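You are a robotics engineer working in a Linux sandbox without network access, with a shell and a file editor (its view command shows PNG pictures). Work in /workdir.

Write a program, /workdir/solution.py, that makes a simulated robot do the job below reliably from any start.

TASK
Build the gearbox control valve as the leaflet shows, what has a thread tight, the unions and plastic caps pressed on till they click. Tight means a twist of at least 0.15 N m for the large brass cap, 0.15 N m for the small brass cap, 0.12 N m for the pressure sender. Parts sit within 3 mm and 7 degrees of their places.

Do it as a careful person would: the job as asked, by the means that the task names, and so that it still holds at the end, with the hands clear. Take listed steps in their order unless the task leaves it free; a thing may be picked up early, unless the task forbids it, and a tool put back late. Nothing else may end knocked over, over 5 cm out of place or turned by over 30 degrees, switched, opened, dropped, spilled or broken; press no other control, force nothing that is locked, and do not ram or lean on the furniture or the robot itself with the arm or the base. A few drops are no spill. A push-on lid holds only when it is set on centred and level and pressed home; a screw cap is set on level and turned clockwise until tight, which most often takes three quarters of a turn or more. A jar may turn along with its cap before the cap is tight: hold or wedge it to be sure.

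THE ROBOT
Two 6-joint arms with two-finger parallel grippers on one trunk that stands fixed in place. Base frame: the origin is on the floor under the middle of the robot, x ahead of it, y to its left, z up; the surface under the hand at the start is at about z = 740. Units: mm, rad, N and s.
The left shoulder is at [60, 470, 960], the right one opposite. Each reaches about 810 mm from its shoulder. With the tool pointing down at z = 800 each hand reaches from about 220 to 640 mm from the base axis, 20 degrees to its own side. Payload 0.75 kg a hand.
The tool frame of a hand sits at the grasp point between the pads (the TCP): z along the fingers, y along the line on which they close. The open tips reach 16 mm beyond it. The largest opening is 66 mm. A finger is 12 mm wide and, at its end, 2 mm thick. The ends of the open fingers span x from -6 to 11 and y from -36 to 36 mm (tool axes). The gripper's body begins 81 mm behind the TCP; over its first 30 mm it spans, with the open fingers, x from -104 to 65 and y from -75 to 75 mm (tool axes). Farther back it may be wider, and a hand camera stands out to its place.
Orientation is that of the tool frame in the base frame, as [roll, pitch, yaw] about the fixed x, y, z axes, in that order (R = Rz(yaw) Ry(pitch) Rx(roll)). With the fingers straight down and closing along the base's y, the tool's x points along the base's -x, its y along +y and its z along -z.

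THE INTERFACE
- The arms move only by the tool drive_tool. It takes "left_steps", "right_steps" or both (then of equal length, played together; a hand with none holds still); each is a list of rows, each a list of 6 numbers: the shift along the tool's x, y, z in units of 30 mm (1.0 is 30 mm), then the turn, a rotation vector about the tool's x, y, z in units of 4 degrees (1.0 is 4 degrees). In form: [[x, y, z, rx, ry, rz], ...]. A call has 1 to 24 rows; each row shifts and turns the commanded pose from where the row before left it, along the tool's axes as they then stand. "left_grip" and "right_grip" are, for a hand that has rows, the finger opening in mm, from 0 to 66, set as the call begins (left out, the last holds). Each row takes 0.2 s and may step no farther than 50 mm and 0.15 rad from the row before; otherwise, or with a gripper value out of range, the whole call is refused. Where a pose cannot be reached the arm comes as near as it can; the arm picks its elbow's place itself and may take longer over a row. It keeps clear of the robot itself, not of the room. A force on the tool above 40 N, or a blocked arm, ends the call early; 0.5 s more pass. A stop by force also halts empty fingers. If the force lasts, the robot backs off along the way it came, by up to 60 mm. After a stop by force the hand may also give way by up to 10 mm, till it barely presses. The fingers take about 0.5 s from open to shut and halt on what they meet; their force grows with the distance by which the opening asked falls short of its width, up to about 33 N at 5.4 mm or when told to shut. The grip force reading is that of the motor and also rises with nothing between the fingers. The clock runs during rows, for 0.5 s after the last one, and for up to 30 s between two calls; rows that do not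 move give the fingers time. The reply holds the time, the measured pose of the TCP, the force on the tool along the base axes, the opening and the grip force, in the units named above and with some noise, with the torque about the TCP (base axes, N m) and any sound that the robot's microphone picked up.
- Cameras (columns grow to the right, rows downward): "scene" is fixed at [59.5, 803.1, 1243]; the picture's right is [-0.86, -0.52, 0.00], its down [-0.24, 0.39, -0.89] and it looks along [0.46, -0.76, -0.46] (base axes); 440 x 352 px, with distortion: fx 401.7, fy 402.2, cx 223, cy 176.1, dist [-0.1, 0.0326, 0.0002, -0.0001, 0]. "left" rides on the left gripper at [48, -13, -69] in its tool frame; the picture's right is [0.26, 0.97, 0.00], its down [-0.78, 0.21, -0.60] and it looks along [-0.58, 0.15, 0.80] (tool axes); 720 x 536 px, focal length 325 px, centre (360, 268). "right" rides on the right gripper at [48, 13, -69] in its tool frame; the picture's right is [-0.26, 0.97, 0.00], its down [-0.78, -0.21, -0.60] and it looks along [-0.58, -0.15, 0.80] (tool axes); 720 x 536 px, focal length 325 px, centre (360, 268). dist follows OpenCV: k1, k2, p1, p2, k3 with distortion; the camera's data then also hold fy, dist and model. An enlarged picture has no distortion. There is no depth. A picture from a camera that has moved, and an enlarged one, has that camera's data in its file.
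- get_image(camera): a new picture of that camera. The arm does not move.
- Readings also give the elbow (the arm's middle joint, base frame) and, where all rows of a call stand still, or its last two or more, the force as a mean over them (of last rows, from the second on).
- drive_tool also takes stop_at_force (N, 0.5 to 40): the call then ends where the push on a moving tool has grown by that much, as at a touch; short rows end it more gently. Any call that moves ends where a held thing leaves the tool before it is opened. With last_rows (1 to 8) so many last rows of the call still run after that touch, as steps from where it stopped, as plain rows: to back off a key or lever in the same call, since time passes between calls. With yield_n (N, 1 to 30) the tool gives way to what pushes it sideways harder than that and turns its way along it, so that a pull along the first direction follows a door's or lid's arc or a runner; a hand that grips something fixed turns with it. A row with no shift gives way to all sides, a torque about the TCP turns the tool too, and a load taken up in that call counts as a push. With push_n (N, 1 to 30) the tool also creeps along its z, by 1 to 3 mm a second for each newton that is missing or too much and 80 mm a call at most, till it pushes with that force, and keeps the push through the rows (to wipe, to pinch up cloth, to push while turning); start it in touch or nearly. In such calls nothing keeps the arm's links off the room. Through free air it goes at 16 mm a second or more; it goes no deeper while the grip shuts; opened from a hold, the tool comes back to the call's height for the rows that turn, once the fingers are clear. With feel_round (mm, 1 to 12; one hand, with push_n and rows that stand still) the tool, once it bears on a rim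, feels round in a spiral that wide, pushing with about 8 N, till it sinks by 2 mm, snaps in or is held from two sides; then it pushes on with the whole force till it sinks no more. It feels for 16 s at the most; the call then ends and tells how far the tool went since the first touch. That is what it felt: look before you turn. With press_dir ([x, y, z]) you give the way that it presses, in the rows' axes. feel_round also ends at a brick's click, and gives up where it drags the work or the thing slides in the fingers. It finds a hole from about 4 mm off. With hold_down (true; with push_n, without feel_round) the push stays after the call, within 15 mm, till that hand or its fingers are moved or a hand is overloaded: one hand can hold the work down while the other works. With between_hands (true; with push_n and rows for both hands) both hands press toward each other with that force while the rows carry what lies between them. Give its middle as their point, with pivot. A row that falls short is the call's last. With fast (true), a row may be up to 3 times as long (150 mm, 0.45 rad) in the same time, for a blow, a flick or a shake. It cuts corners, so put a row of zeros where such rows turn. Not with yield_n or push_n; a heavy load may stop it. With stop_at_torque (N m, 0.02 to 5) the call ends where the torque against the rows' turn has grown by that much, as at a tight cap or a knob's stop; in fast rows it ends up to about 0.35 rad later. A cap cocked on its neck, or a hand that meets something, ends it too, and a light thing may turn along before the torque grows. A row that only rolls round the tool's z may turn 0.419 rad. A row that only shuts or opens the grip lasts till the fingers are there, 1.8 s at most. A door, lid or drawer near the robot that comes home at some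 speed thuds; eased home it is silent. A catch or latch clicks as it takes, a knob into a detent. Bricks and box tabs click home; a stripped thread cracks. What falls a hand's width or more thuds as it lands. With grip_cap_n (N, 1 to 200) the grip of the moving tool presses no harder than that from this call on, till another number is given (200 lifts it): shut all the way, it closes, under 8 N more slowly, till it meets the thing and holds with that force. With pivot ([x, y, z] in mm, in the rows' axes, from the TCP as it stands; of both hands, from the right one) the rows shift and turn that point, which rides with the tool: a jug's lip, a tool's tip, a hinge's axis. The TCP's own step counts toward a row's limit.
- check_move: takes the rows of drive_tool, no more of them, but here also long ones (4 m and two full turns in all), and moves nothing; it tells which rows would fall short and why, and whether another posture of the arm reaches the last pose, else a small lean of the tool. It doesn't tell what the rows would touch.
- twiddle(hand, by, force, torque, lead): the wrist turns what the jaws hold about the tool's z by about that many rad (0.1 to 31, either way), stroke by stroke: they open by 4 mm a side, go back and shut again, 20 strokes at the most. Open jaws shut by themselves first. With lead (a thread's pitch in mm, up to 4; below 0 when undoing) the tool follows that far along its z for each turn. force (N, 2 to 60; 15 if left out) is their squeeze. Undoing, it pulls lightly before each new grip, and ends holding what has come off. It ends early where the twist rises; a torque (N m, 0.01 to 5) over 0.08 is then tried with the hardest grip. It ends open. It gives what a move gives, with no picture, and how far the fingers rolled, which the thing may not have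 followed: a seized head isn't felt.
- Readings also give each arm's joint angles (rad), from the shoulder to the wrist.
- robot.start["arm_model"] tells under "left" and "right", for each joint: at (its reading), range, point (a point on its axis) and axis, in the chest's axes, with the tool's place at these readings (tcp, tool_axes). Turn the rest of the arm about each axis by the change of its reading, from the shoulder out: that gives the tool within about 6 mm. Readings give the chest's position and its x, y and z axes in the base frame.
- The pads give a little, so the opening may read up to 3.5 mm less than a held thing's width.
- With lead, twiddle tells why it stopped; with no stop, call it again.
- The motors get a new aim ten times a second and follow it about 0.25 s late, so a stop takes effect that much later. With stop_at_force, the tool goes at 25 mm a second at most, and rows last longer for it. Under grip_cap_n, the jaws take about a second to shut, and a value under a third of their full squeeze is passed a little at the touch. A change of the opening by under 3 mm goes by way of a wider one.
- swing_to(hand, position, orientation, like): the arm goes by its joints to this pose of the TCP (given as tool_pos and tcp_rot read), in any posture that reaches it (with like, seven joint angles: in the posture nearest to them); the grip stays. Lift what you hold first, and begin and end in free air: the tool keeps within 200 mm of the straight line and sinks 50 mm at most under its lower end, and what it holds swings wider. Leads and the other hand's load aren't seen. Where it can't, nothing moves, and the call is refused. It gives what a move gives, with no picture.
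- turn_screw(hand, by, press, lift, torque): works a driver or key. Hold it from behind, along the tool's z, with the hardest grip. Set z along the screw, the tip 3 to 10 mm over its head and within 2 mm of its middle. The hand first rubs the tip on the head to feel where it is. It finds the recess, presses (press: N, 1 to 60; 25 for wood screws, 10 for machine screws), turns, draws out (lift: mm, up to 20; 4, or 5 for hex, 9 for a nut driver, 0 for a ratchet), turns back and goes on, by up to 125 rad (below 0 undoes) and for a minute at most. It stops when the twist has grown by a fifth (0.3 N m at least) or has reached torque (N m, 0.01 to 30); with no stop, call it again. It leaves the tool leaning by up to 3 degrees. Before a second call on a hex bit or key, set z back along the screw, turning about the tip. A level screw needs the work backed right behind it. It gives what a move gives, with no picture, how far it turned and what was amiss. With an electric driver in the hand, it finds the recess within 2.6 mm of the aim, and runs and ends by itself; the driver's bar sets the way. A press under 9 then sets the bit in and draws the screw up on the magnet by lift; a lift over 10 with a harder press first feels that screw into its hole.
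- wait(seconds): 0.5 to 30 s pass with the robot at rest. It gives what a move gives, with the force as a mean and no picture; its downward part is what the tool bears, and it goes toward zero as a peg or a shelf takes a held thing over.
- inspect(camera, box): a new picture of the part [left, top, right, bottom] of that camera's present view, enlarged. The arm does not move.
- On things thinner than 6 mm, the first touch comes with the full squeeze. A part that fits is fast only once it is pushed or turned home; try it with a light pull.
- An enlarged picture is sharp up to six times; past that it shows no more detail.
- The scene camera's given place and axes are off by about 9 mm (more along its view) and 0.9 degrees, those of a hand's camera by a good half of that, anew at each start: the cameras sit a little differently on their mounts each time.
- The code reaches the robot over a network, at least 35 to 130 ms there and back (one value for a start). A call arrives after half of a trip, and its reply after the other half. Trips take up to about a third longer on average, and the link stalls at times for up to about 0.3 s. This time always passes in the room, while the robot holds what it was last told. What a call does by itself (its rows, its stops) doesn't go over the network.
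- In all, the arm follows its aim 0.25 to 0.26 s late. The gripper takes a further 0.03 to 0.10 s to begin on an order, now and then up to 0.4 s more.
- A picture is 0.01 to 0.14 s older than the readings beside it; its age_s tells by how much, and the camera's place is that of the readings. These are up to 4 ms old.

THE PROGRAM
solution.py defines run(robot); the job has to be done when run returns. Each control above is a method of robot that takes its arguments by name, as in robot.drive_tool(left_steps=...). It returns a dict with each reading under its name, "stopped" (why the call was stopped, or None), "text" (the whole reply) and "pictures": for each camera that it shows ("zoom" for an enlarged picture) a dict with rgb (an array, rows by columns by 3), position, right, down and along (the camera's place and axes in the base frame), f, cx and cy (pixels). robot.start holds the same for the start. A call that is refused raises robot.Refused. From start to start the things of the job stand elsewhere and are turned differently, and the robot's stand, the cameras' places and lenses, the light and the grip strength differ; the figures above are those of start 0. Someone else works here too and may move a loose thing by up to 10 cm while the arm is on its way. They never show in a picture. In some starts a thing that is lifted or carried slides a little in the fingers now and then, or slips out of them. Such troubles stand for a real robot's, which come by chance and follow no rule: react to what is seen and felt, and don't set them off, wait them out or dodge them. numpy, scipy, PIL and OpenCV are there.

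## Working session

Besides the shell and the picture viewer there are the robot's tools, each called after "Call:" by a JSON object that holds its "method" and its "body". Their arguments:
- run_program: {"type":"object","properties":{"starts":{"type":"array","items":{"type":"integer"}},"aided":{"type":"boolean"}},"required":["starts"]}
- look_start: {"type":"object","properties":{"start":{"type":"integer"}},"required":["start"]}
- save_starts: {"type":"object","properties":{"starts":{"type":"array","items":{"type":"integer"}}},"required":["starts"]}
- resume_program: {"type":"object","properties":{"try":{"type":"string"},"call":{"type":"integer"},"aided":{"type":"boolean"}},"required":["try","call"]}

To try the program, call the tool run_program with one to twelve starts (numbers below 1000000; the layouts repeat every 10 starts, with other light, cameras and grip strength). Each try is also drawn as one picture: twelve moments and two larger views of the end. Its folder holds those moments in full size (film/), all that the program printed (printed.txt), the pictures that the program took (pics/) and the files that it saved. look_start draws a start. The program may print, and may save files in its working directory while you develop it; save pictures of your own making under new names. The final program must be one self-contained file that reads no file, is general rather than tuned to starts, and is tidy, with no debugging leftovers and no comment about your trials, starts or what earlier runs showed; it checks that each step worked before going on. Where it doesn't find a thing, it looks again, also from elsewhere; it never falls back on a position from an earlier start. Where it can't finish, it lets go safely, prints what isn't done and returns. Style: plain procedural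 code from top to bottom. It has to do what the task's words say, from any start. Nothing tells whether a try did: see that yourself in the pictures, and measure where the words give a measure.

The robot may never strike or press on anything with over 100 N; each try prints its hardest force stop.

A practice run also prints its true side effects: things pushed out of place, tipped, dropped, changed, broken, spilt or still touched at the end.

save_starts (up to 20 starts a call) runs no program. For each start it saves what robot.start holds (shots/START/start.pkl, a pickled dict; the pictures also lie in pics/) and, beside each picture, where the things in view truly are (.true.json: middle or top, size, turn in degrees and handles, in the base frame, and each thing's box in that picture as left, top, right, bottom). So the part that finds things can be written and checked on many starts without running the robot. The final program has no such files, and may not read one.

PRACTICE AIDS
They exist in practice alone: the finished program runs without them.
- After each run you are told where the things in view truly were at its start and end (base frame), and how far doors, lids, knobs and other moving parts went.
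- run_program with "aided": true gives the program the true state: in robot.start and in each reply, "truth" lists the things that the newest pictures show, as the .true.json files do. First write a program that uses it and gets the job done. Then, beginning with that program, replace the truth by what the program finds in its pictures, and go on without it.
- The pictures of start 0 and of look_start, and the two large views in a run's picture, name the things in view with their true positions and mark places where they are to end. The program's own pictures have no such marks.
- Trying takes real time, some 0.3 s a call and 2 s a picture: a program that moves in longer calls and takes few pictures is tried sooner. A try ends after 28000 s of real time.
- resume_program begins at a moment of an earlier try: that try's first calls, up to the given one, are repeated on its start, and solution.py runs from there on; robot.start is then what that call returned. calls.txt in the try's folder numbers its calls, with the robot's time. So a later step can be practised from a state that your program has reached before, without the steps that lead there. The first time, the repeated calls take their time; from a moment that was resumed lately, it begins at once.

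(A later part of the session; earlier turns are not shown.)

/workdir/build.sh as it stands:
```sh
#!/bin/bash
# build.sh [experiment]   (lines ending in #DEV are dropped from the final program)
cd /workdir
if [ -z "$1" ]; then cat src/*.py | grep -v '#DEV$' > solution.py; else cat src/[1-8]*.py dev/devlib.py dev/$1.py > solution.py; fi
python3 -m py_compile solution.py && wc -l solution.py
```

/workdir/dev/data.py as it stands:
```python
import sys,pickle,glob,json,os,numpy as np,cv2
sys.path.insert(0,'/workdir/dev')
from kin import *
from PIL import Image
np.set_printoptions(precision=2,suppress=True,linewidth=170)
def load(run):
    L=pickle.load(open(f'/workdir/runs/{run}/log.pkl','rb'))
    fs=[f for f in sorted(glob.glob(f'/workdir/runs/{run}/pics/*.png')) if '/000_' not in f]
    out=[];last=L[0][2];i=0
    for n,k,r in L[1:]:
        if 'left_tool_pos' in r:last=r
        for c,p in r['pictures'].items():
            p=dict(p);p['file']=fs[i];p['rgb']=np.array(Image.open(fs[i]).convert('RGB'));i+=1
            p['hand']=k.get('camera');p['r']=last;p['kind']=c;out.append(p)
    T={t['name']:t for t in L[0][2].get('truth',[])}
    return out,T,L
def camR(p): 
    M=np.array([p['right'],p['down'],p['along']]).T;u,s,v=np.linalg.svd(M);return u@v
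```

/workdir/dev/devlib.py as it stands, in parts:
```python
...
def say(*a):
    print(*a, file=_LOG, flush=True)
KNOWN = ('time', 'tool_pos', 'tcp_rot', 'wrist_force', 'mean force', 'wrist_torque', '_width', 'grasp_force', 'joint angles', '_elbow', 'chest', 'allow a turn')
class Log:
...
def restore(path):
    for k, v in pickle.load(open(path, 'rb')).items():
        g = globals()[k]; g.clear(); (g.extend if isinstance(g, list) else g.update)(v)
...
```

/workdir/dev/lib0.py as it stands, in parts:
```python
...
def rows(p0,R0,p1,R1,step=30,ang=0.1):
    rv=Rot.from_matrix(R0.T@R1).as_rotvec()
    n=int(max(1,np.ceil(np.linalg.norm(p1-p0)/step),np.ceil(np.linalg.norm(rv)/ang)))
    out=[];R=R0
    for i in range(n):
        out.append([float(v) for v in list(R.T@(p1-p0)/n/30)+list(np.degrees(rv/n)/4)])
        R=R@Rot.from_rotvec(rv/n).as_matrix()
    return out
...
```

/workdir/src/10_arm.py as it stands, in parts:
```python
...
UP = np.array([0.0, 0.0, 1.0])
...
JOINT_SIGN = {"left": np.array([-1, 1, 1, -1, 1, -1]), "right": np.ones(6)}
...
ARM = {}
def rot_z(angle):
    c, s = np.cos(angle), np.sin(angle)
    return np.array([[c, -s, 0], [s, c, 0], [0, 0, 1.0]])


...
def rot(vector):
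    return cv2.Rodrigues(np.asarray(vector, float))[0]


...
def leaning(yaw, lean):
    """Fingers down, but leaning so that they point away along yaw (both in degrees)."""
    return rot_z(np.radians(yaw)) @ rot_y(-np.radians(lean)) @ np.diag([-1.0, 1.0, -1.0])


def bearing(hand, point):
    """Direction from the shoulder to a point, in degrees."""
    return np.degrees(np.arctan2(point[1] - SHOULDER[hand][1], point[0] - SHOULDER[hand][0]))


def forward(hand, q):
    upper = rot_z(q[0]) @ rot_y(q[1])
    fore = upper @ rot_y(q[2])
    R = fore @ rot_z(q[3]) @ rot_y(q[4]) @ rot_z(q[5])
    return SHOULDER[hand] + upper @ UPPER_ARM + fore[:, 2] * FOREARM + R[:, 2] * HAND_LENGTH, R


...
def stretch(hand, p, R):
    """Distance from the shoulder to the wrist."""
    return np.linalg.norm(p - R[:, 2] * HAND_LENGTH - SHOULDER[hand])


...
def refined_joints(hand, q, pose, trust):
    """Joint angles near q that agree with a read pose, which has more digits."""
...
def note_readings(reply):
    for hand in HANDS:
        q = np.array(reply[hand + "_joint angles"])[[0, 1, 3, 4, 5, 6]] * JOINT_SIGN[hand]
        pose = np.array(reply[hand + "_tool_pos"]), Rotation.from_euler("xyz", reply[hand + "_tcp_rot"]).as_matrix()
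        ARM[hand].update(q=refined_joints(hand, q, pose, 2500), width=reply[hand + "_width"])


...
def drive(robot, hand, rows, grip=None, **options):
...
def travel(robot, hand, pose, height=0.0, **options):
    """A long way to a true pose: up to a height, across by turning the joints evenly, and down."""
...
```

View /workdir/runs/013_start8/film.png

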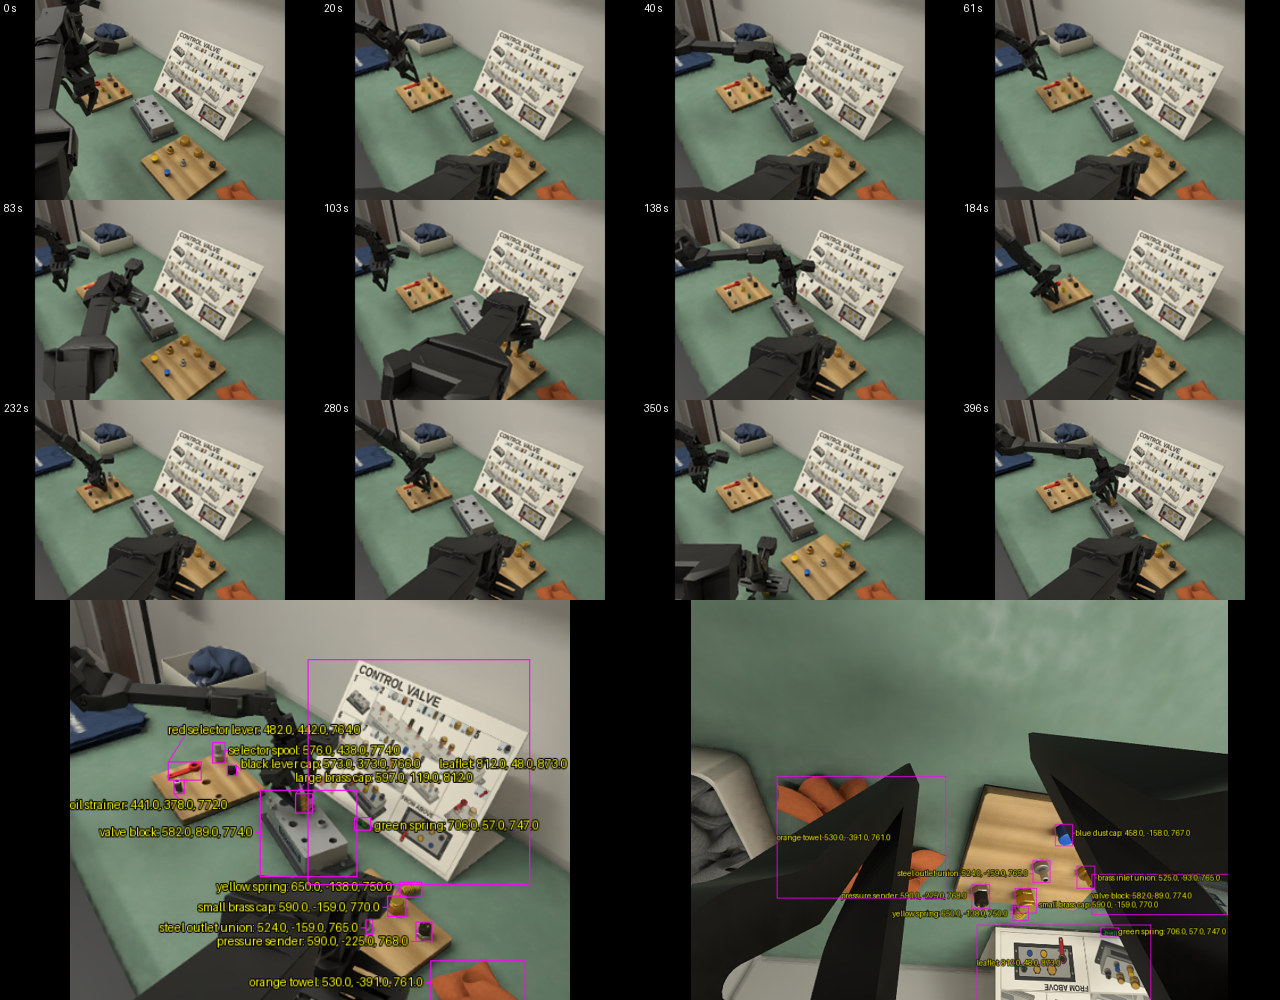

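```bash
cd /workdir && sed -i "s/'chest', 'allow a turn')/'chest', 'allow a turn', 'stops so far')/" dev/devlib.py; tail -32 runs/010_start0/solution.py; cat runs/010_start0/dev.txt runs/010_start0/printed.txt 2>/dev/null | cut -c1-160 | head -50; python3 - <<'EOF'
import pickle
L=pickle.load(open('/workdir/runs/013_start8/log.pkl','rb'))
print(L[42][2]['text']); print(L[42][1]); print(L[42][2].keys())
EOF
```

```text
                x = [l for l in r['text'].split('\n') if l.strip() and not any(k in l for k in KNOWN)]
                if x: say('   call', s.n, n, x)
            return r
        return f
    def save(s): pickle.dump(s.log, open('log.pkl', 'wb'))
STATE = ('ARM', 'FIXTURES', 'SIGHTINGS', 'FILLED', 'PLACES', 'DONE')
def checkpoint(robot, name):
    say('CHECKPOINT', name, 'call', robot.n, 'time', robot.last['time'])
    pickle.dump({k: globals()[k] for k in STATE if k in globals()}, open(f'ck_{name}.pkl', 'wb'))
def restore(path):
    for k, v in pickle.load(open(path, 'rb')).items():
        g = globals()[k]; g.clear(); (g.extend if isinstance(g, list) else g.update)(v)
def run(robot):
    robot = Log(robot)
    try: main(robot)
    finally: robot.save()
def main(robot):
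    restore('/workdir/runs/008_start0/ck_survey.pkl'); note_readings(robot.start)
    h = 'left'
    ARM[h]['lag'] = np.array([[2.5, 30, 10, 2.5, 5, 3.5], [-2.5, -8.5, -7, -2.5, -2, -3.5]]) / 1000
    p = np.array([560, 60, 850.]); R = leaning(bearing(h, p), 25)
    move(robot, h, (p, R), rest=3)
    q0 = ARM[h]['command'].copy(); say('q0', q0); r0 = ARM[h]['q'].copy()
    def st(d, roll):
        c = q0 + np.array(d) / 1000
        send(robot, h, [c + [0, 0, 0, 0, 0, roll], c], rest=0); return (ARM[h]['q'] - c) * 1000
    for roll in (0.03, 0.08):
      for j, s in ((1, 6), (2, 4), (4, 2)):
        say('joint', j + 1, 'roll', roll); out = []
        for k in list(range(1, 7)) + list(range(5, -7, -1)) + list(range(-5, 1)):
            d = np.zeros(6); d[j] = k * s; out.append(st(d, roll))
        for row in np.array(out).T: say(' '.join('%5.1f' % x for x in row))
q0 [-0.69  0.9   0.89 -0.04  0.91 -0.02]
joint 2 roll 0.03
  1.8   1.8   1.3   1.3   1.2   1.2   1.4   1.5   1.3   1.0   1.4   1.0   0.9   1.3   0.8   1.1   0.8   0.9   0.8   0.8   0.6   0.4   0.7   0.4
 -7.9  -4.5  -3.5  -3.8  -4.1  -3.2   2.9   8.8  14.3  20.9  26.3  31.9  36.9  42.6  46.3  44.0  39.7  39.4  33.0  27.1  20.7  14.1   8.3   2.5
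  6.5  -1.1  -1.2  -2.2  -4.0  -4.9  -4.7  -3.1  -0.9  -1.9  -3.5  -3.4  -1.6  -3.2  -7.4  -8.6  -4.3  -3.4  -3.3  -5.1  -5.3  -6.8  -6.9   2.2
  4.0   5.6   5.6   3.6   1.8   3.6   0.7   3.6   6.0   1.5   1.8   1.7   4.0   4.1   5.8   3.4   5.7   3.8   5.8   5.9   3.9   1.6   3.8   4.1
  0.3   1.9   1.9   6.4   4.8   5.9   7.0   1.8   0.5   1.3   1.8   5.9  -1.7   8.8  10.8  10.2   0.7   0.3   5.5  10.6  10.7  11.5   9.4  -2.9
  0.3   2.9  -0.2   8.2  10.1   1.3   7.4   5.0   1.4   1.3   3.1   3.2   1.4   1.7   7.4   3.0  -3.9   5.4   0.2  -5.7   3.3  10.0   5.3  -0.0
joint 3 roll 0.03
  0.1   0.1   0.2   0.2   0.3  -0.1  -0.1   0.2   0.2   0.1   0.2   0.1   0.3   0.3  -0.1   0.2  -0.1   0.1  -0.0  -0.1   0.2   0.1   0.2  -0.2
  2.4   2.8   2.6   3.0   3.3   4.2   4.4   4.0   4.0   3.7   3.9   4.7   3.9   4.3   4.3   4.5   4.8   4.8   5.1   4.8   4.9   6.2   5.6   5.8
 -2.0  -6.3  -5.9  -8.5  -9.3 -10.4  -6.1  -2.1  -1.6  -2.4  -0.4  -3.3  -6.7  -6.4  -1.9  -4.6  -8.1  -3.9  -8.3  -8.2  -6.8 -10.8 -10.2 -12.2
  1.9  -1.1   5.5   1.7   2.5   5.7   6.2   8.1   4.0  -1.0   2.0   6.0   4.0   3.9   4.0   9.0   1.9   1.7   3.7   5.7   2.0   3.9   8.2   0.7
  4.4   3.7   9.0   6.4   5.4   5.9   7.1   7.3   6.6   6.0   5.9   5.7  13.5   5.8   9.3  11.3   6.9   3.9   8.6   3.7   7.1   7.0   8.6   8.6
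  5.0  12.1   0.0   7.0   1.8   1.1  -3.6  -1.6  10.0   8.6   3.3   0.2   1.3   7.2   5.1  -1.9   5.1   6.7   5.3   0.1   0.2   3.3  -1.8  10.1
joint 5 roll 0.03
  0.3   0.3   0.2   0.5  -0.0   0.0  -0.0   0.2   0.1   0.0   0.1   0.1   0.0   0.1   0.1  -0.0   0.2   0.3   0.1   0.1  -0.0   0.1   0.3   0.4
  6.1   6.0   5.9   6.1   6.8   7.1   7.0   7.0   7.1   6.9   6.9   7.2   7.6   7.6   7.8   7.7   8.5   7.7   7.7   7.8   7.9   8.1   8.2   8.6
 -9.7  -7.0  -6.9  -7.3  -7.8  -6.7  -6.3  -6.5  -6.4  -7.2  -7.0  -6.4  -6.4  -5.1  -5.2  -5.1 -10.5  -7.6  -7.7  -8.3  -7.8  -4.7  -5.2  -4.5
  4.1   4.4   0.7  -0.7   3.8   4.0   4.1   2.2   8.0   4.0   4.4   1.9   6.0   1.7   5.9   6.2   3.8   2.3   5.7   5.9   7.6   7.8   2.5   6.3
  4.2   8.7   5.1  11.3   7.8   3.6   4.1   5.7   7.7   9.0  14.1   9.6   8.3   2.8   4.7   6.6   8.2  12.1  10.1   6.7   5.2   2.9  10.7   4.1
  0.3   1.2  10.1   8.6   5.0   0.2  -1.8   8.3   0.3   0.2   1.6   3.1   0.2   1.0   1.1   7.3   6.8   5.1   3.0   5.0   0.2  -1.7   5.4  -1.5
joint 2 roll 0.08
  0.3   0.2  -0.2  -0.2   0.0  -0.0  -0.2  -0.1  -0.0  -0.1   0.1   0.4  -0.0   0.1   0.5   0.5   0.2  -0.0  -0.3  -0.1   0.0   0.1   0.1   0.1
  2.6  -3.1  -6.1  -4.0  -3.8  -3.5   2.6   8.3  14.6  20.4  25.7  30.9  36.8  42.2  41.0  40.7  41.7  39.2  31.6  24.8  18.8  13.0   7.3   1.1
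 -4.2  -5.1  -4.6  -4.8  -5.2  -7.1  -6.9  -7.2  -3.9  -5.7  -5.3  -5.2  -6.7  -7.3  -7.2  -6.9  -6.9  -6.8  -5.0  -5.0  -5.4  -6.4  -5.9  -6.7
  4.1   4.3   6.0   5.7   3.9   6.1   9.0   1.9   7.6   0.9   5.9   4.3   3.9   3.8   4.3   1.0   4.4   4.3   5.9   2.0   3.9   2.0   4.2   6.4
  4.2   9.2   7.1   7.0   6.8   8.9   7.1  11.0   1.1   6.3   6.9  10.6   7.2  12.8  11.3   7.1  11.0   5.8   8.6   5.9   5.4   9.2   9.6  13.0
  1.6   3.7   3.3   7.0   3.1   3.2  -1.9   3.4  -0.1   5.0   3.3   1.6   7.0   6.8   1.4   8.4   5.6   3.4   5.3   5.0   4.7   5.0   3.2   1.3
joint 3 roll 0.08
  0.1  -0.5  -0.5  -0.2  -0.4  -0.1  -0.1  -0.4  -0.1  -0.3   0.5   0.1   0.1   0.1   0.1   0.2   0.0   0.6   0.3   0.1   0.1  -0.2  -0.0   0.1
  1.2   1.3   2.0   2.1   2.5   2.8   3.0   3.0   2.8   2.6   3.1   3.0   2.8   3.2   2.8   2.9   2.6   3.5   4.2   4.2   4.6   4.6   4.6   4.6
 -8.9 -13.1  -8.2  -3.3  -6.1  -9.7  -5.7  -1.6  -3.1  -3.9  -1.8   0.2  -4.7  -1.3   2.1  -1.0  -7.5  -4.8  -9.8  -8.4 -12.3  -8.7  -9.2 -12.5
  4.0   5.8   7.8   5.9   7.6   3.9   4.0   7.7   2.4   4.1   2.0   3.9   6.2   5.7   3.8   4.1   5.7   4.0   7.8   4.3   3.9   5.7   2.3   4.1
  8.9  13.7   6.0   2.0   5.9   9.2   7.1   9.1  10.8  11.0   6.1   7.3  10.4   7.3   5.8   8.8  14.4   6.9   8.4   5.7   8.7   6.3   6.7  12.2
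  1.3   5.2   1.5   1.6  -0.2   7.0   7.3   2.9   8.2   8.7   5.1   1.2   3.3   3.0   7.0   5.2   1.3   3.0   0.1   3.3   3.3   6.8   7.4   8.1
joint 5 roll 0.08
 -0.1  -0.1   0.0  -0.2  -0.1  -0.3  -0.3   0.4  -0.1  -0.0   0.4   0.3  -0.1  -0.4  -0.1  -0.2  -0.1  -0.0   0.0  -0.1   0.0   0.2   0.1   0.1
  4.8   5.3   5.4   5.2   4.9   5.0   5.4   5.1   6.2   6.4   6.2   6.3   6.3   6.2   5.8   5.9   5.9   6.1   6.2   6.4   6.1   6.8   6.9   6.7
 -6.8  -6.4  -6.8  -6.5  -5.2  -4.9  -7.5  -7.2  -7.9  -8.2  -6.4  -6.3  -6.5  -6.1  -3.4  -3.7  -3.6  -4.5  -5.0  -5.0  -5.2  -6.7  -6.4  -6.0
  7.6   6.1   9.1   7.7   5.8   5.9   6.1   3.9   2.3   4.3   2.0   4.0   5.8   5.6   4.0   3.9   2.3   1.8   2.1   4.2   1.9   3.8   5.7   4.0
  6.9   7.3   7.8  13.1   9.5  12.8  14.6  12.2   9.7  11.4   7.4   7.6   9.1   6.3   7.8   7.2   8.4   9.3   9.8   7.7   9.6   9.6   7.9   9.5
  1.1   3.3   0.1   0.9   5.2   3.1   3.6   5.1  10.2   8.4   5.0   5.2   4.8   2.9   8.1   5.2   7.4   7.1  11.9   3.2  10.2   7.2   3.0   8.1
time: 381.4
left_tool_pos: [604.7, 100.9, 829.4]
left_tcp_rot: [3.049, 0.447, 3.007]
left_wrist_force: [-10.3, 8.5, 1.5]
left_wrist_torque: [-0.06, -0.1, 0.02]
left_width: 32.1
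left_grasp_force: 33.0
left_joint angles: [0.688, 1.094, 0.0, 0.595, -0.342, 1.136, 0.67]
left_elbow: [288.5, 282.0, 1044.2]
right_tool_pos: [328.0, -296.6, 899.1]
right_tcp_rot: [3.089, 0.004, -2.77]
right_wrist_force: [1.8, 1.1, -2.3]
right_wrist_torque: [0.02, -0.01, 0.01]
right_width: 43.6
right_grasp_force: 0.0
right_joint angles: [0.541, 0.012, 0.0, 2.124, 0.061, 0.993, 0.136]
right_elbow: [115.5, -436.2, 1256.7]
left joints allow a turn about the tool's z of: [3.665, -2.269]
chest position: [-0.2, 0.0, 960.1]
chest axes: [[1.0, 0.0, 0.0], [0.0, 1.0, 0.0], [0.0, 0.0, 1.0]]
stops so far: 1, the hardest at 40 N
{'left_steps': [[0.07096380737520888, -0.12964931093451518, 0.027662882316901543, 0.04597888386750902, -0.02583023521195435, 0.06810275721482666]]}
dict_keys(['stopped', 'text', 'time', 'left_tool_pos', 'left_tcp_rot', 'left_wrist_force', 'left_wrist_torque', 'left_width', 'left_grasp_force', 'left_joint angles', 'left_elbow', 'right_tool_pos', 'right_tcp_rot', 'right_wrist_force', 'right_wrist_torque', 'right_width', 'right_grasp_force', 'right_joint angles', 'right_elbow', "left joints allow a turn about the tool's z of", 'chest position', 'chest axes', 'stops so far', 'truth', 'pictures', '_arm'])
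```

```bash
cd /workdir && cat > dev/e10.py <<'EOF'
def main(robot):
    restore('/workdir/runs/011_start8/ck_survey.pkl'); note_readings(robot.start)
    h = 'left'; p = np.array([590, 90, 870.]); R = leaning(bearing(h, p), 28)
    travel(robot, h, (p, R), rest=3); say('stretch', stretch(h, p, R))
    B = rot_z(np.radians(bearing(h, p)))
    def series(tag, rows, n=10, **o):
        out = []
        for k in range(n):
            r = rows(k) if callable(rows) else rows
            drive(robot, h, r, **o); P = forward(h, ARM[h]['q']); out.append(np.r_[ARM[h]['q'] * 1000, B.T @ P[0]])
        out = np.array(out); out -= out[0]; say(tag)
        for row in out.T: say('  ', ' '.join('%5.1f' % x for x in row))
    series('zero', [[0.] * 6], 5)
    series('tiny shift', lambda k: [[0, 0, 1e-3 * (-1)**k, 0, 0, 0]])
    series('tiny turn', lambda k: [[0, 0, 0, 0, 0, 1e-3 * (-1)**k]])
    d = (R.T @ -UP / 30).tolist()
    series('1 mm down', [d + [0, 0, 0]])
    series('1 mm down + 2 rest', [d + [0, 0, 0], [0.] * 6, [0.] * 6])
    series('4 x .25 mm down', [(np.array(d) / 4).tolist() + [0, 0, 0]] * 4)
    series('1 mm down stop_at_force', [d + [0, 0, 0]], stop_at_force=20)
    series('1 mm down yield', [d + [0, 0, 0]], yield_n=30)
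EOF
./build.sh e10
```

```text
1010 solution.py
```

Call:
{"method": "resume_program", "body": {"try": "011_start8", "call": 46}}

```text
start 8: the program ran to its end; ended at 194 s after 76 calls; force stops 0; side effects: none; picture: runs/014_start8/film.png
truly, at the start (base frame, mm): valve block middle [582.0, 89.0, 774.0], turned -101.0 degrees; selector spool middle [576.0, 439.0, 774.0], turned -92.0 degrees; red selector lever middle [482.0, 442.0, 764.0], turned -92.0 degrees; bronze piston middle [571.0, 307.0, 769.0], turned -92.0 degrees; steel ball middle [440.0, 311.0, 772.0], turned -92.0 degrees; yellow spring middle [508.0, 375.0, 761.0], turned -92.0 degrees; green spring middle [505.0, 309.0, 761.0], turned -92.0 degrees; oil strainer middle [442.0, 377.0, 772.0], turned -92.0 degrees; large brass cap middle [591.0, -93.0, 770.0], turned -91.0 degrees; small brass cap middle [590.0, -159.0, 770.0], turned -91.0 degrees; pressure sender middle [590.0, -225.0, 768.0], turned -91.0 degrees; brass inlet union middle [525.0, -93.0, 765.0], turned -91.0 degrees; steel outlet union middle [524.0, -159.0, 765.0], turned -91.0 degrees; yellow dust cap middle [459.0, -92.0, 767.0], turned -91.0 degrees; blue dust cap middle [458.0, -158.0, 767.0], turned -91.0 degrees; black lever cap middle [574.0, 373.0, 766.0], turned -92.0 degrees
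truly, at the end (base frame, mm): valve block middle [582.0, 89.0, 774.0], turned -101.0 degrees; selector spool middle [576.0, 439.0, 774.0], turned -92.0 degrees; red selector lever middle [482.0, 442.0, 764.0], turned -92.0 degrees; bronze piston middle [571.0, 307.0, 769.0], turned -92.0 degrees; steel ball middle [440.0, 311.0, 772.0], turned -92.0 degrees; yellow spring middle [508.0, 375.0, 761.0], turned -92.0 degrees; green spring middle [505.0, 309.0, 761.0], turned -92.0 degrees; oil strainer middle [442.0, 377.0, 772.0], turned -92.0 degrees; large brass cap middle [591.0, -93.0, 770.0], turned -91.0 degrees; small brass cap middle [590.0, -159.0, 770.0], turned -91.0 degrees; pressure sender middle [590.0, -225.0, 768.0], turned -91.0 degrees; brass inlet union middle [525.0, -93.0, 765.0], turned -91.0 degrees; steel outlet union middle [524.0, -159.0, 765.0], turned -91.0 degrees; yellow dust cap middle [459.0, -92.0, 767.0], turned -91.0 degrees; blue dust cap middle [458.0, -158.0, 767.0], turned -91.0 degrees; black lever cap middle [574.0, 373.0, 766.0], turned -92.0 degrees
```

```bash
cd /workdir && cat runs/014_start8/dev.txt | cut -c1-200
```

```text
stretch 564.9971442026718
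zero
     0.0  -0.0   0.0  -0.1  -0.1
     0.0   0.0   0.6   0.8   0.9
     0.0  -0.3  -1.5  -1.6  -1.9
     0.0  -0.0  -0.3  -0.3  -0.3
     0.0  -0.2   0.0  -0.1  -0.4
     0.0  -0.0  -0.2  -0.2  -0.2
     0.0   0.1   0.3   0.3   0.4
     0.0  -0.0  -0.0  -0.1  -0.1
     0.0   0.1   0.2   0.1   0.1
tiny shift
     0.0   0.1  -0.0  -0.1  -0.2  -0.2  -0.4  -0.3  -0.4  -0.5
     0.0   0.1   0.2   0.2   0.8   1.1   1.4   1.9   2.0   2.1
     0.0  -0.1  -0.3  -0.4  -1.5  -1.6  -2.1  -2.6  -2.7  -2.7
     0.0   0.0  -0.0  -0.0  -0.1  -0.0  -0.1  -0.4  -0.4  -0.3
     0.0  -0.1  -0.2  -0.3   0.2   0.0  -0.4  -0.3  -0.4  -0.4
     0.0   0.0  -0.0  -0.0  -0.0  -0.0  -0.1   1.5   1.5   1.4
     0.0   0.1   0.1   0.1   0.2   0.3   0.5   0.5   0.5   0.5
     0.0   0.1  -0.0  -0.1  -0.2  -0.1  -0.3  -0.3  -0.4  -0.4
     0.0   0.0   0.0   0.0   0.0  -0.1  -0.0  -0.2  -0.2  -0.3
tiny turn
     0.0   0.0   0.0   0.0  -0.1  -0.1  -0.1  -0.1  -0.3  -0.3
     0.0   0.1   0.1   0.3   0.4   0.7   0.8   1.0   1.2   1.3
     0.0   0.0   0.0   0.0  -0.1  -0.3  -0.3  -0.3  -0.4  -0.3
     0.0  -0.0  -0.0  -0.0  -0.0  -0.0  -0.0  -0.0   0.1   0.1
     0.0  -0.1  -0.1  -0.1  -0.2  -0.2  -0.2  -0.3  -0.5  -0.5
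     0.0  -0.0  -0.0  -0.0  -0.0  -0.0  -0.0  -0.0   0.4   0.4
     0.0  -0.0  -0.0  -0.0   0.0   0.0   0.0   0.0   0.1   0.1
     0.0   0.0   0.0   0.0  -0.1  -0.1  -0.1  -0.1  -0.2  -0.2
     0.0  -0.1  -0.1  -0.2  -0.2  -0.3  -0.4  -0.5  -0.6  -0.7
1 mm down
     0.0   0.1  -0.0   0.1   0.0   0.2   0.2  -0.2  -0.2   0.5
     0.0   0.5   0.7   1.2   1.9   4.5   5.8   8.1   8.4   8.7
     0.0  -1.2  -1.3  -1.9  -1.8  -1.8  -1.3  -1.0  -1.3   1.3
     0.0   0.0  -0.0   0.0   0.0   0.0   0.0   0.1   0.2   0.4
     0.0   0.6   0.4   0.4  -1.5  -3.2  -4.8  -7.7 -10.1 -18.9
     0.0   0.0   0.0   0.0   0.0  -0.0  -0.0   1.0   0.9   1.3
     0.0   0.1   0.2   0.3   0.5   0.6   0.6   0.9   1.3   2.2
     0.0   0.1  -0.0   0.0  -0.0   0.1   0.1  -0.2  -0.2   0.1
     0.0   0.1   0.0  -0.0  -0.4  -2.0  -2.9  -4.2  -4.0  -4.4
1 mm down + 2 rest
     0.0   0.1   0.1   0.2   0.3   0.3   0.6   0.7   0.7   2.2
     0.0   0.9   1.5   1.8   3.2   3.3   3.7   4.2   4.4   5.0
     0.0   0.2   0.6   3.1   3.0  13.1  21.5  22.6  23.9  24.3
     0.0   0.0   0.1   0.1   0.2  -0.2   0.0   0.1   0.1   0.0
     0.0  -1.0  -4.0  -5.2  -7.6 -20.7 -26.8 -31.1 -31.6 -34.5
     0.0  -0.0   0.4   0.3   0.3   0.2   0.1   0.2   0.3   0.3
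     0.0   0.0   0.4  -0.0   0.3   0.1  -0.9  -0.5  -0.7  -0.4
     0.0   0.0   0.0   0.1   0.1  -0.1   0.1   0.1   0.1   1.0
     0.0  -0.5  -0.8  -1.9  -2.5  -5.3  -8.2  -8.5  -9.1  -9.4
4 x .25 mm down
     0.0   0.3   0.4   0.1   0.6   0.6   0.8   1.1   1.6   1.1
     0.0   3.9   4.3   5.7   6.8   7.5   8.2   9.1  12.4  14.3
     0.0  -0.0   0.2   1.8   3.5   6.1   6.4   6.0   7.0   6.7
     0.0   0.1   0.1   0.1   0.2   0.1   0.2  -0.1   0.0  -0.1
     0.0  -0.1  -1.9  -5.4  -8.3 -12.3 -12.2 -12.2 -14.1 -14.3
     0.0   0.1   0.1  -0.0  -0.0  -0.1  -0.0   0.1  -0.1  -0.2
     0.0  -0.4  -0.2  -0.1  -0.2  -0.2  -0.4  -0.4  -0.7  -0.8
     0.0   0.2   0.2   0.0   0.3   0.3   0.4   0.5   0.9   0.5
     0.0  -2.5  -2.7  -3.9  -5.0  -6.1  -6.7  -7.1  -9.5 -10.6
1 mm down stop_at_force
     0.0   0.2   0.3   0.4   0.7   0.8   0.7   0.7   0.4   0.5
     0.0  -0.8  -0.4   0.4   3.3   3.6   5.8   6.0   6.6   7.7
     0.0   1.2   1.7   1.9   2.8   3.4   8.1   9.2  10.0  10.4
     0.0   0.0   0.1   0.1   0.1   0.1   0.3   0.3   1.7   1.6
     0.0  -5.7  -7.3 -10.7 -12.1 -15.6 -19.6 -21.5 -25.0 -24.4
     0.0   0.1   0.1   0.1   0.1   0.1   0.4   0.4  -0.0   0.0
     0.0   0.8   0.9   1.4   1.0   1.4   0.7   0.7   1.0   0.7
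     0.0   0.1   0.1   0.1   0.3   0.3   0.2   0.2   0.2   0.2
     0.0   0.6   0.3   0.0  -2.1  -2.2  -5.0  -5.4  -5.8  -6.7
1 mm down yield
     0.0  -0.1   0.1   0.2   1.6   1.6   1.6   1.7   1.7   1.6
     0.0   2.8   3.2   5.0   6.5   9.0   9.1  11.9  12.4  15.5
     0.0  -0.3   0.5   1.3   2.0   2.2   3.0   3.7   4.1   3.9
     0.0   0.1   0.1   0.1   0.1   0.2   0.3   0.3   0.3   0.2
     0.0  -0.2  -3.7  -5.4  -8.8  -8.9 -12.4 -14.1 -16.1 -18.7
     0.0   0.2   0.2  -0.0   0.2   0.2   0.3   0.1   0.3   0.0
     0.0  -0.2   0.1  -0.0   0.2  -0.2   0.2  -0.0   0.2   0.3
     0.0  -0.0   0.0   0.1   0.9   0.9   0.9   1.0   0.9   0.8
     0.0  -1.7  -1.9  -3.3  -4.2  -5.9  -5.9  -7.9  -8.2  -9.8
```

```bash
cd /workdir && cat > dev/e10.py <<'EOF'
def main(robot):
    restore('/workdir/runs/011_start8/ck_survey.pkl'); note_readings(robot.start)
    h = 'left'; p = np.array([590, 90, 870.]); R = leaning(bearing(h, p), 28)
    travel(robot, h, (p, R), rest=3); say('stretch', stretch(h, p, R))
    B = rot_z(np.radians(bearing(h, p)))
    def series(tag, rows, n=16, ideal=0, **o):
        out = []
        for k in range(n):
            r = rows(k) if callable(rows) else rows
            drive(robot, h, r, **o); P = forward(h, ARM[h]['q']); out.append(np.r_[ARM[h]['q'] * 1000, B.T @ P[0]]); out[-1][5] -= k * ideal
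        out = np.array(out); out -= out[0]; say(tag)
        for row in out.T[:6]: say('  ', ' '.join('%5.1f' % x for x in row))
    u = 1 / 69.813
    drive(robot, h, [[0, 0, 0, 0, 0, 30 * u]])
    for s in (1, 2.5, 5, 10, 20): series('roll %g' % s, [[0, 0, 0, 0, 0, s * u]], ideal=s)
    series('roll 10 x 2', [[0, 0, 0, 0, 0, 2 * u]] * 10, 10, ideal=20)
    series('roll 20 then 3 x .1', [[0, 0, 0, 0, 0, -20 * u]] + [[0, 0, 0, 0, 0, -.1 * u]] * 3, 10, ideal=-20.3)
    series('roll 20 yield', [[0, 0, 0, 0, 0, -20 * u]], 10, ideal=-20, yield_n=30)
    series('roll 20 fast', [[0, 0, 0, 0, 0, -20 * u]], 10, ideal=-20, fast=True)
EOF
./build.sh e10
```

```text
1008 solution.py
```

Call:
{"method": "resume_program", "body": {"try": "011_start8", "call": 46}}

```text
start 8: the program ran to its end; ended at 245 s after 122 calls; force stops 0; side effects: none; picture: runs/015_start8/film.png
truly, at the start (base frame, mm): valve block middle [582.0, 89.0, 774.0], turned -101.0 degrees; selector spool middle [576.0, 439.0, 774.0], turned -92.0 degrees; red selector lever middle [482.0, 442.0, 764.0], turned -92.0 degrees; bronze piston middle [571.0, 307.0, 769.0], turned -92.0 degrees; steel ball middle [440.0, 311.0, 772.0], turned -92.0 degrees; yellow spring middle [508.0, 375.0, 761.0], turned -92.0 degrees; green spring middle [505.0, 309.0, 761.0], turned -92.0 degrees; oil strainer middle [442.0, 377.0, 772.0], turned -92.0 degrees; large brass cap middle [591.0, -93.0, 770.0], turned -91.0 degrees; small brass cap middle [590.0, -159.0, 770.0], turned -91.0 degrees; pressure sender middle [590.0, -225.0, 768.0], turned -91.0 degrees; brass inlet union middle [525.0, -93.0, 765.0], turned -91.0 degrees; steel outlet union middle [524.0, -159.0, 765.0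], turned -91.0 degrees; yellow dust cap middle [459.0, -92.0, 767.0], turned -91.0 degrees; blue dust cap middle [458.0, -158.0, 767.0], turned -91.0 degrees; black lever cap middle [574.0, 373.0, 766.0], turned -92.0 degrees
truly, at the end (base frame, mm): valve block middle [582.0, 89.0, 774.0], turned -101.0 degrees; selector spool middle [576.0, 439.0, 774.0], turned -92.0 degrees; red selector lever middle [482.0, 442.0, 764.0], turned -92.0 degrees; bronze piston middle [571.0, 307.0, 769.0], turned -92.0 degrees; steel ball middle [440.0, 311.0, 772.0], turned -92.0 degrees; yellow spring middle [508.0, 375.0, 761.0], turned -92.0 degrees; green spring middle [505.0, 309.0, 761.0], turned -92.0 degrees; oil strainer middle [442.0, 377.0, 772.0], turned -92.0 degrees; large brass cap middle [591.0, -93.0, 770.0], turned -91.0 degrees; small brass cap middle [590.0, -159.0, 770.0], turned -91.0 degrees; pressure sender middle [590.0, -225.0, 768.0], turned -91.0 degrees; brass inlet union middle [525.0, -93.0, 765.0], turned -91.0 degrees; steel outlet union middle [524.0, -159.0, 765.0], turned -91.0 degrees; yellow dust cap middle [459.0, -92.0, 767.0], turned -91.0 degrees; blue dust cap middle [458.0, -158.0, 767.0], turned -91.0 degrees; black lever cap middle [574.0, 373.0, 766.0], turned -92.0 degrees
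```

```bash
cd /workdir && cat runs/015_start8/dev.txt | cut -c1-200
```

```text
stretch 564.9971442026718
roll 1
     0.0  -0.0  -0.1  -0.1  -0.2  -0.4  -0.3  -0.2  -0.2  -0.2  -0.2  -0.2  -0.2   0.0   0.0  -0.5
     0.0   0.3   1.1   1.2   2.1   2.4   2.6   3.6   4.0   4.6   4.6   4.6   5.1   4.7   5.1   5.8
     0.0  -0.2  -1.7  -2.0  -3.8  -4.0  -4.7  -8.3  -9.1 -10.4 -10.7 -10.9 -12.2 -12.3 -12.8 -14.0
     0.0  -0.0   0.0   0.0   0.0  -0.0  -0.0  -4.0  -4.0  -4.0  -4.3  -4.3  -4.3  -4.2  -4.2   0.0
     0.0  -0.3  -0.4  -0.6   0.0  -0.2  -0.1   6.8   6.8   7.3   6.8   6.6   8.1   8.2   8.4  10.9
     0.0  -1.0  -1.6  -2.6  -3.6  -4.7  -5.7   2.3   1.3   0.3  -0.9  -1.9  -2.9  -3.9  -4.9  -3.3
roll 2.5
     0.0   0.0  -0.2  -0.4  -0.7  -0.7  -0.7  -0.7  -0.8  -1.1  -1.0  -0.9  -0.9  -0.4  -0.4  -0.2
     0.0   0.1   0.1   0.3   0.7   0.9   1.7   1.7   1.5   1.9   2.2   2.4   2.7   2.7   3.1   3.1
     0.0   0.0   0.1  -0.0  -0.0  -0.5  -1.8  -1.8  -2.5  -4.7  -4.9  -4.7  -4.7  -4.5  -4.9  -4.9
     0.0  -0.0  -0.0   0.3  -0.3  -2.3  -2.3  -2.3  -2.2  -0.7  -2.3  -2.3  -2.3  -4.1  -6.2  -6.9
     0.0  -0.1  -0.0  -0.2  -6.3  -2.8  -2.2  -2.2   2.3   0.9   0.6   0.6   0.4  -0.3   1.0   1.0
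     0.0  -2.5  -5.0  -7.6   4.7   3.9   1.4  -1.1   0.4   5.8   5.7   3.2   0.7   2.3   4.6   2.3
roll 5
     0.0  -0.1   0.1   0.1  -0.2  -0.6   0.1  -0.0   0.0  -0.1   0.1  -0.0   0.2   0.0  -0.1  -0.2
     0.0   0.1   0.6   0.6   0.5   0.6   0.9   0.8   1.0   0.9   1.4   1.6   1.6   2.1   2.2   2.0
     0.0   0.3  -0.1   0.1   3.3   3.0   2.3   2.2   2.2   2.2   1.6   1.7   1.6   1.7   1.6   1.6
     0.0   0.2   3.3   3.7  -3.3   3.2  -1.5   2.6   3.3   0.7  -3.4   0.4   0.5   3.5   0.4  -3.4
     0.0   0.1   3.1   3.1  -1.8   7.8   7.2   7.2   7.1   7.0   7.3   7.0   7.0   7.0   6.8   6.8
     0.0  -5.0  -4.7  -9.8   3.4  -0.9   1.6   0.3  -4.8  -2.6   2.2   3.0  -1.9  -4.0   0.2   5.3
roll 10
     0.0   0.0  -0.0  -0.2  -0.1   0.1  -0.2  -0.3  -0.2  -0.1   0.1  -0.0  -0.1   0.1   0.2   0.1
     0.0   0.0   0.1   0.1  -0.2  -0.1  -0.1   0.1   0.1   0.6   0.5   0.6   1.1   1.2   1.2   1.3
     0.0  -0.0   0.1   0.1   0.3   0.3   0.2   0.1   0.1  -0.4  -0.4  -0.4  -1.5  -1.7  -1.8  -1.8
     0.0  -0.1  -1.7   0.0   1.9   3.1  -2.0   2.0   1.7  -2.1   1.6   1.7  -0.3   3.1   2.2  -0.3
     0.0   0.1  -0.1  -0.2   0.4   0.2   0.2   0.1   0.2   0.1   0.3   0.1   0.6   0.7   0.6   0.3
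     0.0   3.5   2.2   1.2  -0.4  -3.3   2.7  -4.1   3.7   3.6  -2.7   4.6   1.7  -5.2  -0.8  -0.4
roll 20
     0.0  -0.0  -0.3   0.1  -0.1  -0.1   0.1  -0.1   0.1   0.0   0.3   0.3   0.1   0.3   0.1   0.4
     0.0  -0.0   0.0   0.1   0.1   0.3   0.4   0.3   0.4   0.4   0.7   0.8   0.9   0.9   1.1   1.0
     0.0   0.1   0.1   0.1   0.1  -0.1  -0.0   0.1  -0.0  -0.1  -0.3  -0.4  -0.5  -0.3  -0.5  -0.4
     0.0   1.7   3.9   1.4   2.0   3.5   1.8   3.9   1.5   3.8   1.8   3.6   4.1   1.8  -0.1  -0.3
     0.0   0.2   0.2   0.1   0.3   0.2  -0.1   0.0  -0.1  -0.1  -0.0  -0.1  -0.1   0.1  -0.2  -0.2
     0.0  -3.4  -2.1  -3.4  -4.0  -1.4  -3.2  -2.8  -3.4  -2.2  -3.4  -4.2  -3.2  -4.1   5.9   2.7
roll 10 x 2
     0.0  -0.2  -0.2  -0.8  -0.3  -0.9  -1.0  -0.7  -0.5  -0.6
     0.0   0.0  -0.0   0.2  -0.1  -0.1   0.5   0.6   0.6   0.9
     0.0  -0.4  -2.0   5.4   6.0   5.9   4.8   4.9   8.7   6.6
     0.0   0.2   1.7   4.2  -2.5   3.9   4.8  -2.0   5.2   2.3
     0.0   0.5   4.2  -9.5  -6.1  -6.2  -3.2  -4.5  -8.8  -2.1
     0.0  -5.2  -7.5  -4.1  -5.5 -10.3 -16.1  -4.5 -15.1  -9.2
roll 20 then 3 x .1
     0.0  -0.0   0.0  -0.2  -0.1  -0.1  -0.0   0.2   0.1   0.1
     0.0   0.0  -0.4  -0.2   0.1   0.1   0.2   0.0   0.0   0.0
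     0.0  -0.2   0.7  -0.1  -1.4  -1.5  -2.0  -1.9  -1.8  -2.1
     0.0  -0.1  -0.3  -0.1  -0.5  -0.3  -0.2  -0.4  -0.4  -0.5
     0.0  -0.3  -5.2   1.3   1.5   1.4   1.2   0.0   3.0   2.9
     0.0   3.5   0.7   5.1   3.0  -1.7   1.8  -1.2   3.4   1.4
roll 20 yield
     0.0   0.0   0.1   0.2   0.2   0.1   0.2   0.3   0.3   0.6
     0.0   0.1   0.1  -0.5  -0.2   0.2   0.1  -0.2  -0.4  -0.3
     0.0   0.5   0.8   2.2   1.9   1.1   1.0   2.0   1.7   2.2
     0.0   0.1  -0.1  -0.2  -0.2   0.1  -0.5  -0.5  -0.2  -1.9
     0.0   0.5  -1.2  -3.5   3.0   3.9   3.9   0.1  -2.1  -3.5
     0.0   2.3   5.5   2.6   3.5   0.7   5.0   2.1   3.3   2.5
roll 20 fast
     0.0  -0.1  -0.1   0.1   0.4   0.3   0.2   0.2   0.2   0.2
     0.0  -0.2   0.0   0.1  -0.9  -0.8   0.1  -0.1  -0.2  -0.2
     0.0  -0.2  -0.4  -0.1   1.4   1.6   0.6   0.4   0.3   0.2
     0.0   0.0   2.3   0.3   0.5   0.4  -0.0  -0.0   1.9   2.3
     0.0   0.7  -0.7  -2.3  -4.4  -2.1   1.4   1.3   1.4   1.2
     0.0  -1.4   0.4  -3.5  -1.6  -2.6   0.4  -0.8   0.3  -5.3
```

```bash
cd /workdir/dev && cat > an8.py <<'EOF'
from off import *
L=pickle.load(open('/workdir/runs/015_start8/log.pkl','rb'))
p,R=L[2][2]['_arm']['left']['command']
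Rs=[];Q=[];E=[]
for n,k,r in L[2:]:
    for row in k['left_steps']:R=R@rot(np.radians(4*np.array(row[3:])))
    Rs.append(R);Rm=Rotation.from_euler('xyz',r['left_tcp_rot']).as_matrix()
    Q.append(refined_joints('left',np.array(r['left_joint angles'])[[0,1,3,4,5,6]]*JOINT_SIGN['left'],(np.array(r['left_tool_pos']),Rm),2500));E.append(r['left_tcp_rot'])
Q=np.array(Q);Ec=np.array([Rotation.from_matrix(R).as_euler('xyz') for R in Rs])
for i in range(0,50):print(i,(Ec[i]*1000).round(1),np.array(E[i])*1000)
EOF
python3 an8.py
```

```text
0 [3032.2  479.3 2397.6] [3028.  476. 2396.]
1 [3031.7  479.2 2396.5] [3026.  480. 2395.]
2 [3031.2  479.1 2395.3] [3026.  480. 2395.]
3 [3030.7  479.  2394.2] [3026.  482. 2393.]
4 [3030.2  478.9 2393.1] [3026.  482. 2393.]
5 [3029.7  478.8 2392. ] [3026.  482. 2393.]
6 [3029.1  478.6 2390.9] [3026.  482. 2393.]
7 [3028.6  478.5 2389.7] [3026.  483. 2393.]
8 [3028.1  478.4 2388.6] [3026.  478. 2387.]
9 [3027.6  478.3 2387.5] [3026.  478. 2387.]
10 [3027.1  478.2 2386.4] [3026.  478. 2387.]
11 [3026.6  478.1 2385.3] [3027.  480. 2388.]
12 [3026.   478.  2384.2] [3027.  480. 2388.]
13 [3025.5  477.8 2383. ] [3027.  480. 2388.]
14 [3025.   477.7 2381.9] [3027.  480. 2388.]
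15 [3024.5  477.6 2380.8] [3027.  480. 2388.]
16 [3024.   477.5 2379.7] [3021.  476. 2380.]
17 [3022.7  477.2 2376.9] [3021.  476. 2380.]
18 [3021.4  476.9 2374.1] [3021.  476. 2380.]
19 [3020.1  476.6 2371.3] [3021.  476. 2380.]
20 [3018.9  476.3 2368.5] [3019.  476. 2380.]
21 [3017.6  476.  2365.7] [3013.  480. 2363.]
22 [3016.3  475.7 2362.9] [3014.  477. 2364.]
23 [3015.   475.4 2360.1] [3014.  477. 2364.]
24 [3013.8  475.1 2357.3] [3014.  477. 2364.]
25 [3012.5  474.7 2354.6] [3012.  473. 2360.]
26 [3011.2  474.4 2351.8] [3007.  475. 2350.]
27 [3009.9  474.1 2349. ] [3007.  475. 2347.]
28 [3008.7  473.8 2346.2] [3007.  475. 2347.]
29 [3007.4  473.4 2343.4] [3007.  475. 2347.]
30 [3006.1  473.1 2340.6] [3007.  475. 2344.]
31 [3004.9  472.7 2337.8] [3007.  473. 2341.]
32 [3003.6  472.4 2335.1] [3007.  473. 2341.]
33 [3001.1  471.7 2329.5] [3000.  477. 2332.]
34 [2998.5  471.  2324. ] [3000.  477. 2332.]
35 [2996.   470.3 2318.4] [2995.  470. 2324.]
36 [2993.5  469.5 2312.9] [2993.  470. 2324.]
37 [2991.   468.8 2307.3] [2991.  471. 2307.]
38 [2988.5  468.  2301.8] [2986.  461. 2304.]
39 [2986.   467.3 2296.2] [2988.  461. 2298.]
40 [2983.5  466.5 2290.7] [2981.  459. 2292.]
41 [2981.   465.7 2285.2] [2981.  459. 2292.]
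42 [2978.6  464.9 2279.7] [2979.  459. 2285.]
43 [2976.1  464.1 2274.1] [2979.  457. 2278.]
44 [2973.6  463.3 2268.6] [2972.  457. 2269.]
45 [2971.2  462.4 2263.1] [2972.  457. 2269.]
46 [2968.7  461.6 2257.6] [2967.  455. 2264.]
47 [2966.3  460.7 2252.1] [2967.  454. 2255.]
48 [2963.8  459.8 2246.6] [2965.  454. 2246.]
49 [2959.   458.  2235.6] [2960.  452. 2239.]
```

```bash
cd /workdir/dev && cat > an8.py <<'EOF'
from off import *
L=pickle.load(open('/workdir/runs/015_start8/log.pkl','rb'))
p,R=L[2][2]['_arm']['left']['command']
Rs=[];Q=[];M=[]
for n,k,r in L[2:]:
    for row in k['left_steps']:R=R@rot(np.radians(4*np.array(row[3:])))
    Rs.append(R);Rm=Rotation.from_euler('xyz',r['left_tcp_rot']).as_matrix()
    Q.append(refined_joints('left',np.array(r['left_joint angles'])[[0,1,3,4,5,6]]*JOINT_SIGN['left'],(np.array(r['left_tool_pos']),Rm),2500));M.append(Rm)
Q=np.array(Q)[:91];Rs=np.array(Rs)[:91];M=np.array(M)[:91]
err=Rotation.from_matrix(np.einsum('nji,njk->nik',Rs,M)).as_rotvec()*1000   # in tool axes
err-=err.mean(0);print(err.std(0))
def ortho(A):
    u,s,v=np.linalg.svd(A);return u@v
def reps(Rr,d):
    r=Rotation.from_matrix(Rr);rd=lambda x:np.round(x/d)*d
    yield 'xyz',Rotation.from_euler('xyz',rd(r.as_euler('xyz'))).as_matrix()
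    yield 'zyx',Rotation.from_euler('zyx',rd(r.as_euler('zyx'))).as_matrix()
    yield 'zyz',Rotation.from_euler('ZYZ',rd(r.as_euler('ZYZ'))).as_matrix()
    yield 'rotvec',Rotation.from_rotvec(rd(r.as_rotvec())).as_matrix()
    yield 'quat',Rotation.from_quat(rd(r.as_quat()*2)).as_matrix()
    yield 'mat',ortho(rd(Rr))
best={}
for d in(0.01,np.radians(.5),0.02,np.radians(1)):
  for o in np.mgrid[-12:13:1.5,-12:13:1.5,-12:13:1.5].reshape(3,-1).T[::1]:
    Rr=Rs@rot(o/1000)
    for nm,X in reps(Rr,d):
        e=Rotation.from_matrix(np.einsum('nji,njk->nik',Rr,X)).as_rotvec()*1000;e-=e.mean(0)
        c=(e*err).sum()/np.sqrt((e**2).sum()*(err**2).sum())
        if c>best.get((nm,d),(0,))[0]:best[nm,d]=(round(c,2),o,e.std(0))
for k,v in best.items():print(k,v)
EOF
time python3 an8.py
```

```text
[2.65 4.11 3.15]
('xyz', 0.01) (np.float64(0.19), array([-10.5,  -9. ,  12. ]), array([3.07, 3.05, 2.51]))
('quat', 0.01) (np.float64(0.43), array([-10.5,   9. , -10.5]), array([2.95, 2.52, 2.81]))
('rotvec', 0.01) (np.float64(0.25), array([ -1.5, -12. ,  -1.5]), array([2.16, 2.71, 2.14]))
('mat', 0.01) (np.float64(0.41), array([ 9. ,  0. , -7.5]), array([2.18, 2.41, 1.86]))
('zyz', 0.01) (np.float64(0.58), array([  4.5,   3. , -12. ]), array([1.52, 4.19, 3.65]))
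('zyx', 0.01) (np.float64(0.61), array([ 0. , 10.5,  0. ]), array([2.45, 3.73, 2.12]))
('zyx', np.float64(0.008726646259971648)) (np.float64(0.52), array([-3., -9., -9.]), array([2.26, 3.06, 2.62]))
('zyz', np.float64(0.008726646259971648)) (np.float64(0.57), array([ 1.5, -3. , 12. ]), array([1.22, 3.74, 2.57]))
('quat', np.float64(0.008726646259971648)) (np.float64(0.43), array([-10.5, -10.5,   9. ]), array([2.56, 2.21, 2.57]))
('rotvec', np.float64(0.008726646259971648)) (np.float64(0.19), array([-6. ,  7.5,  4.5]), array([1.89, 2.33, 2.  ]))
('mat', np.float64(0.008726646259971648)) (np.float64(0.4), array([ 1.5, -7.5, -6. ]), array([1.64, 1.78, 1.48]))
('xyz', np.float64(0.008726646259971648)) (np.float64(0.2), array([-9. ,  1.5,  1.5]), array([2.72, 2.62, 2.28]))
('xyz', 0.02) (np.float64(0.25), array([-3. , -1.5,  0. ]), array([6.52, 5.09, 5.69]))
('zyz', 0.02) (np.float64(0.61), array([ 7.5, -3. , -1.5]), array([3.18, 8.38, 5.51]))
('quat', 0.02) (np.float64(0.34), array([-4.5, 12. , -6. ]), array([5.24, 4.24, 5.22]))
('zyx', 0.02) (np.float64(0.52), array([-3. , -6. , -1.5]), array([6.52, 5.92, 5.5 ]))
('rotvec', 0.02) (np.float64(0.25), array([3. , 7.5, 6. ]), array([4.05, 5.88, 4.07]))
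('mat', 0.02) (np.float64(0.4), array([ 3. , -1.5,  6. ]), array([4.26, 3.72, 3.66]))
('zyz', np.float64(0.017453292519943295)) (np.float64(0.61), array([ 1.5, -7.5, 10.5]), array([1.9 , 7.39, 5.68]))
('rotvec', np.float64(0.017453292519943295)) (np.float64(0.24), array([ 7.5,  6. , 10.5]), array([3.77, 4.73, 3.87]))
('mat', np.float64(0.017453292519943295)) (np.float64(0.52), array([ 10.5, -10.5, -10.5]), array([3.47, 3.75, 3.09]))
('xyz', np.float64(0.017453292519943295)) (np.float64(0.22), array([-6. , -9. , -1.5]), array([5.18, 4.5 , 4.49]))
('zyx', np.float64(0.017453292519943295)) (np.float64(0.51), array([ 1.5, -7.5, -6. ]), array([5.74, 4.96, 5.09]))
('quat', np.float64(0.017453292519943295)) (np.float64(0.32), array([-12. ,   3. ,   4.5]), array([5.07, 3.43, 5.45]))
real	2m27.610s
user	2m22.858s
sys	0m0.160s
```

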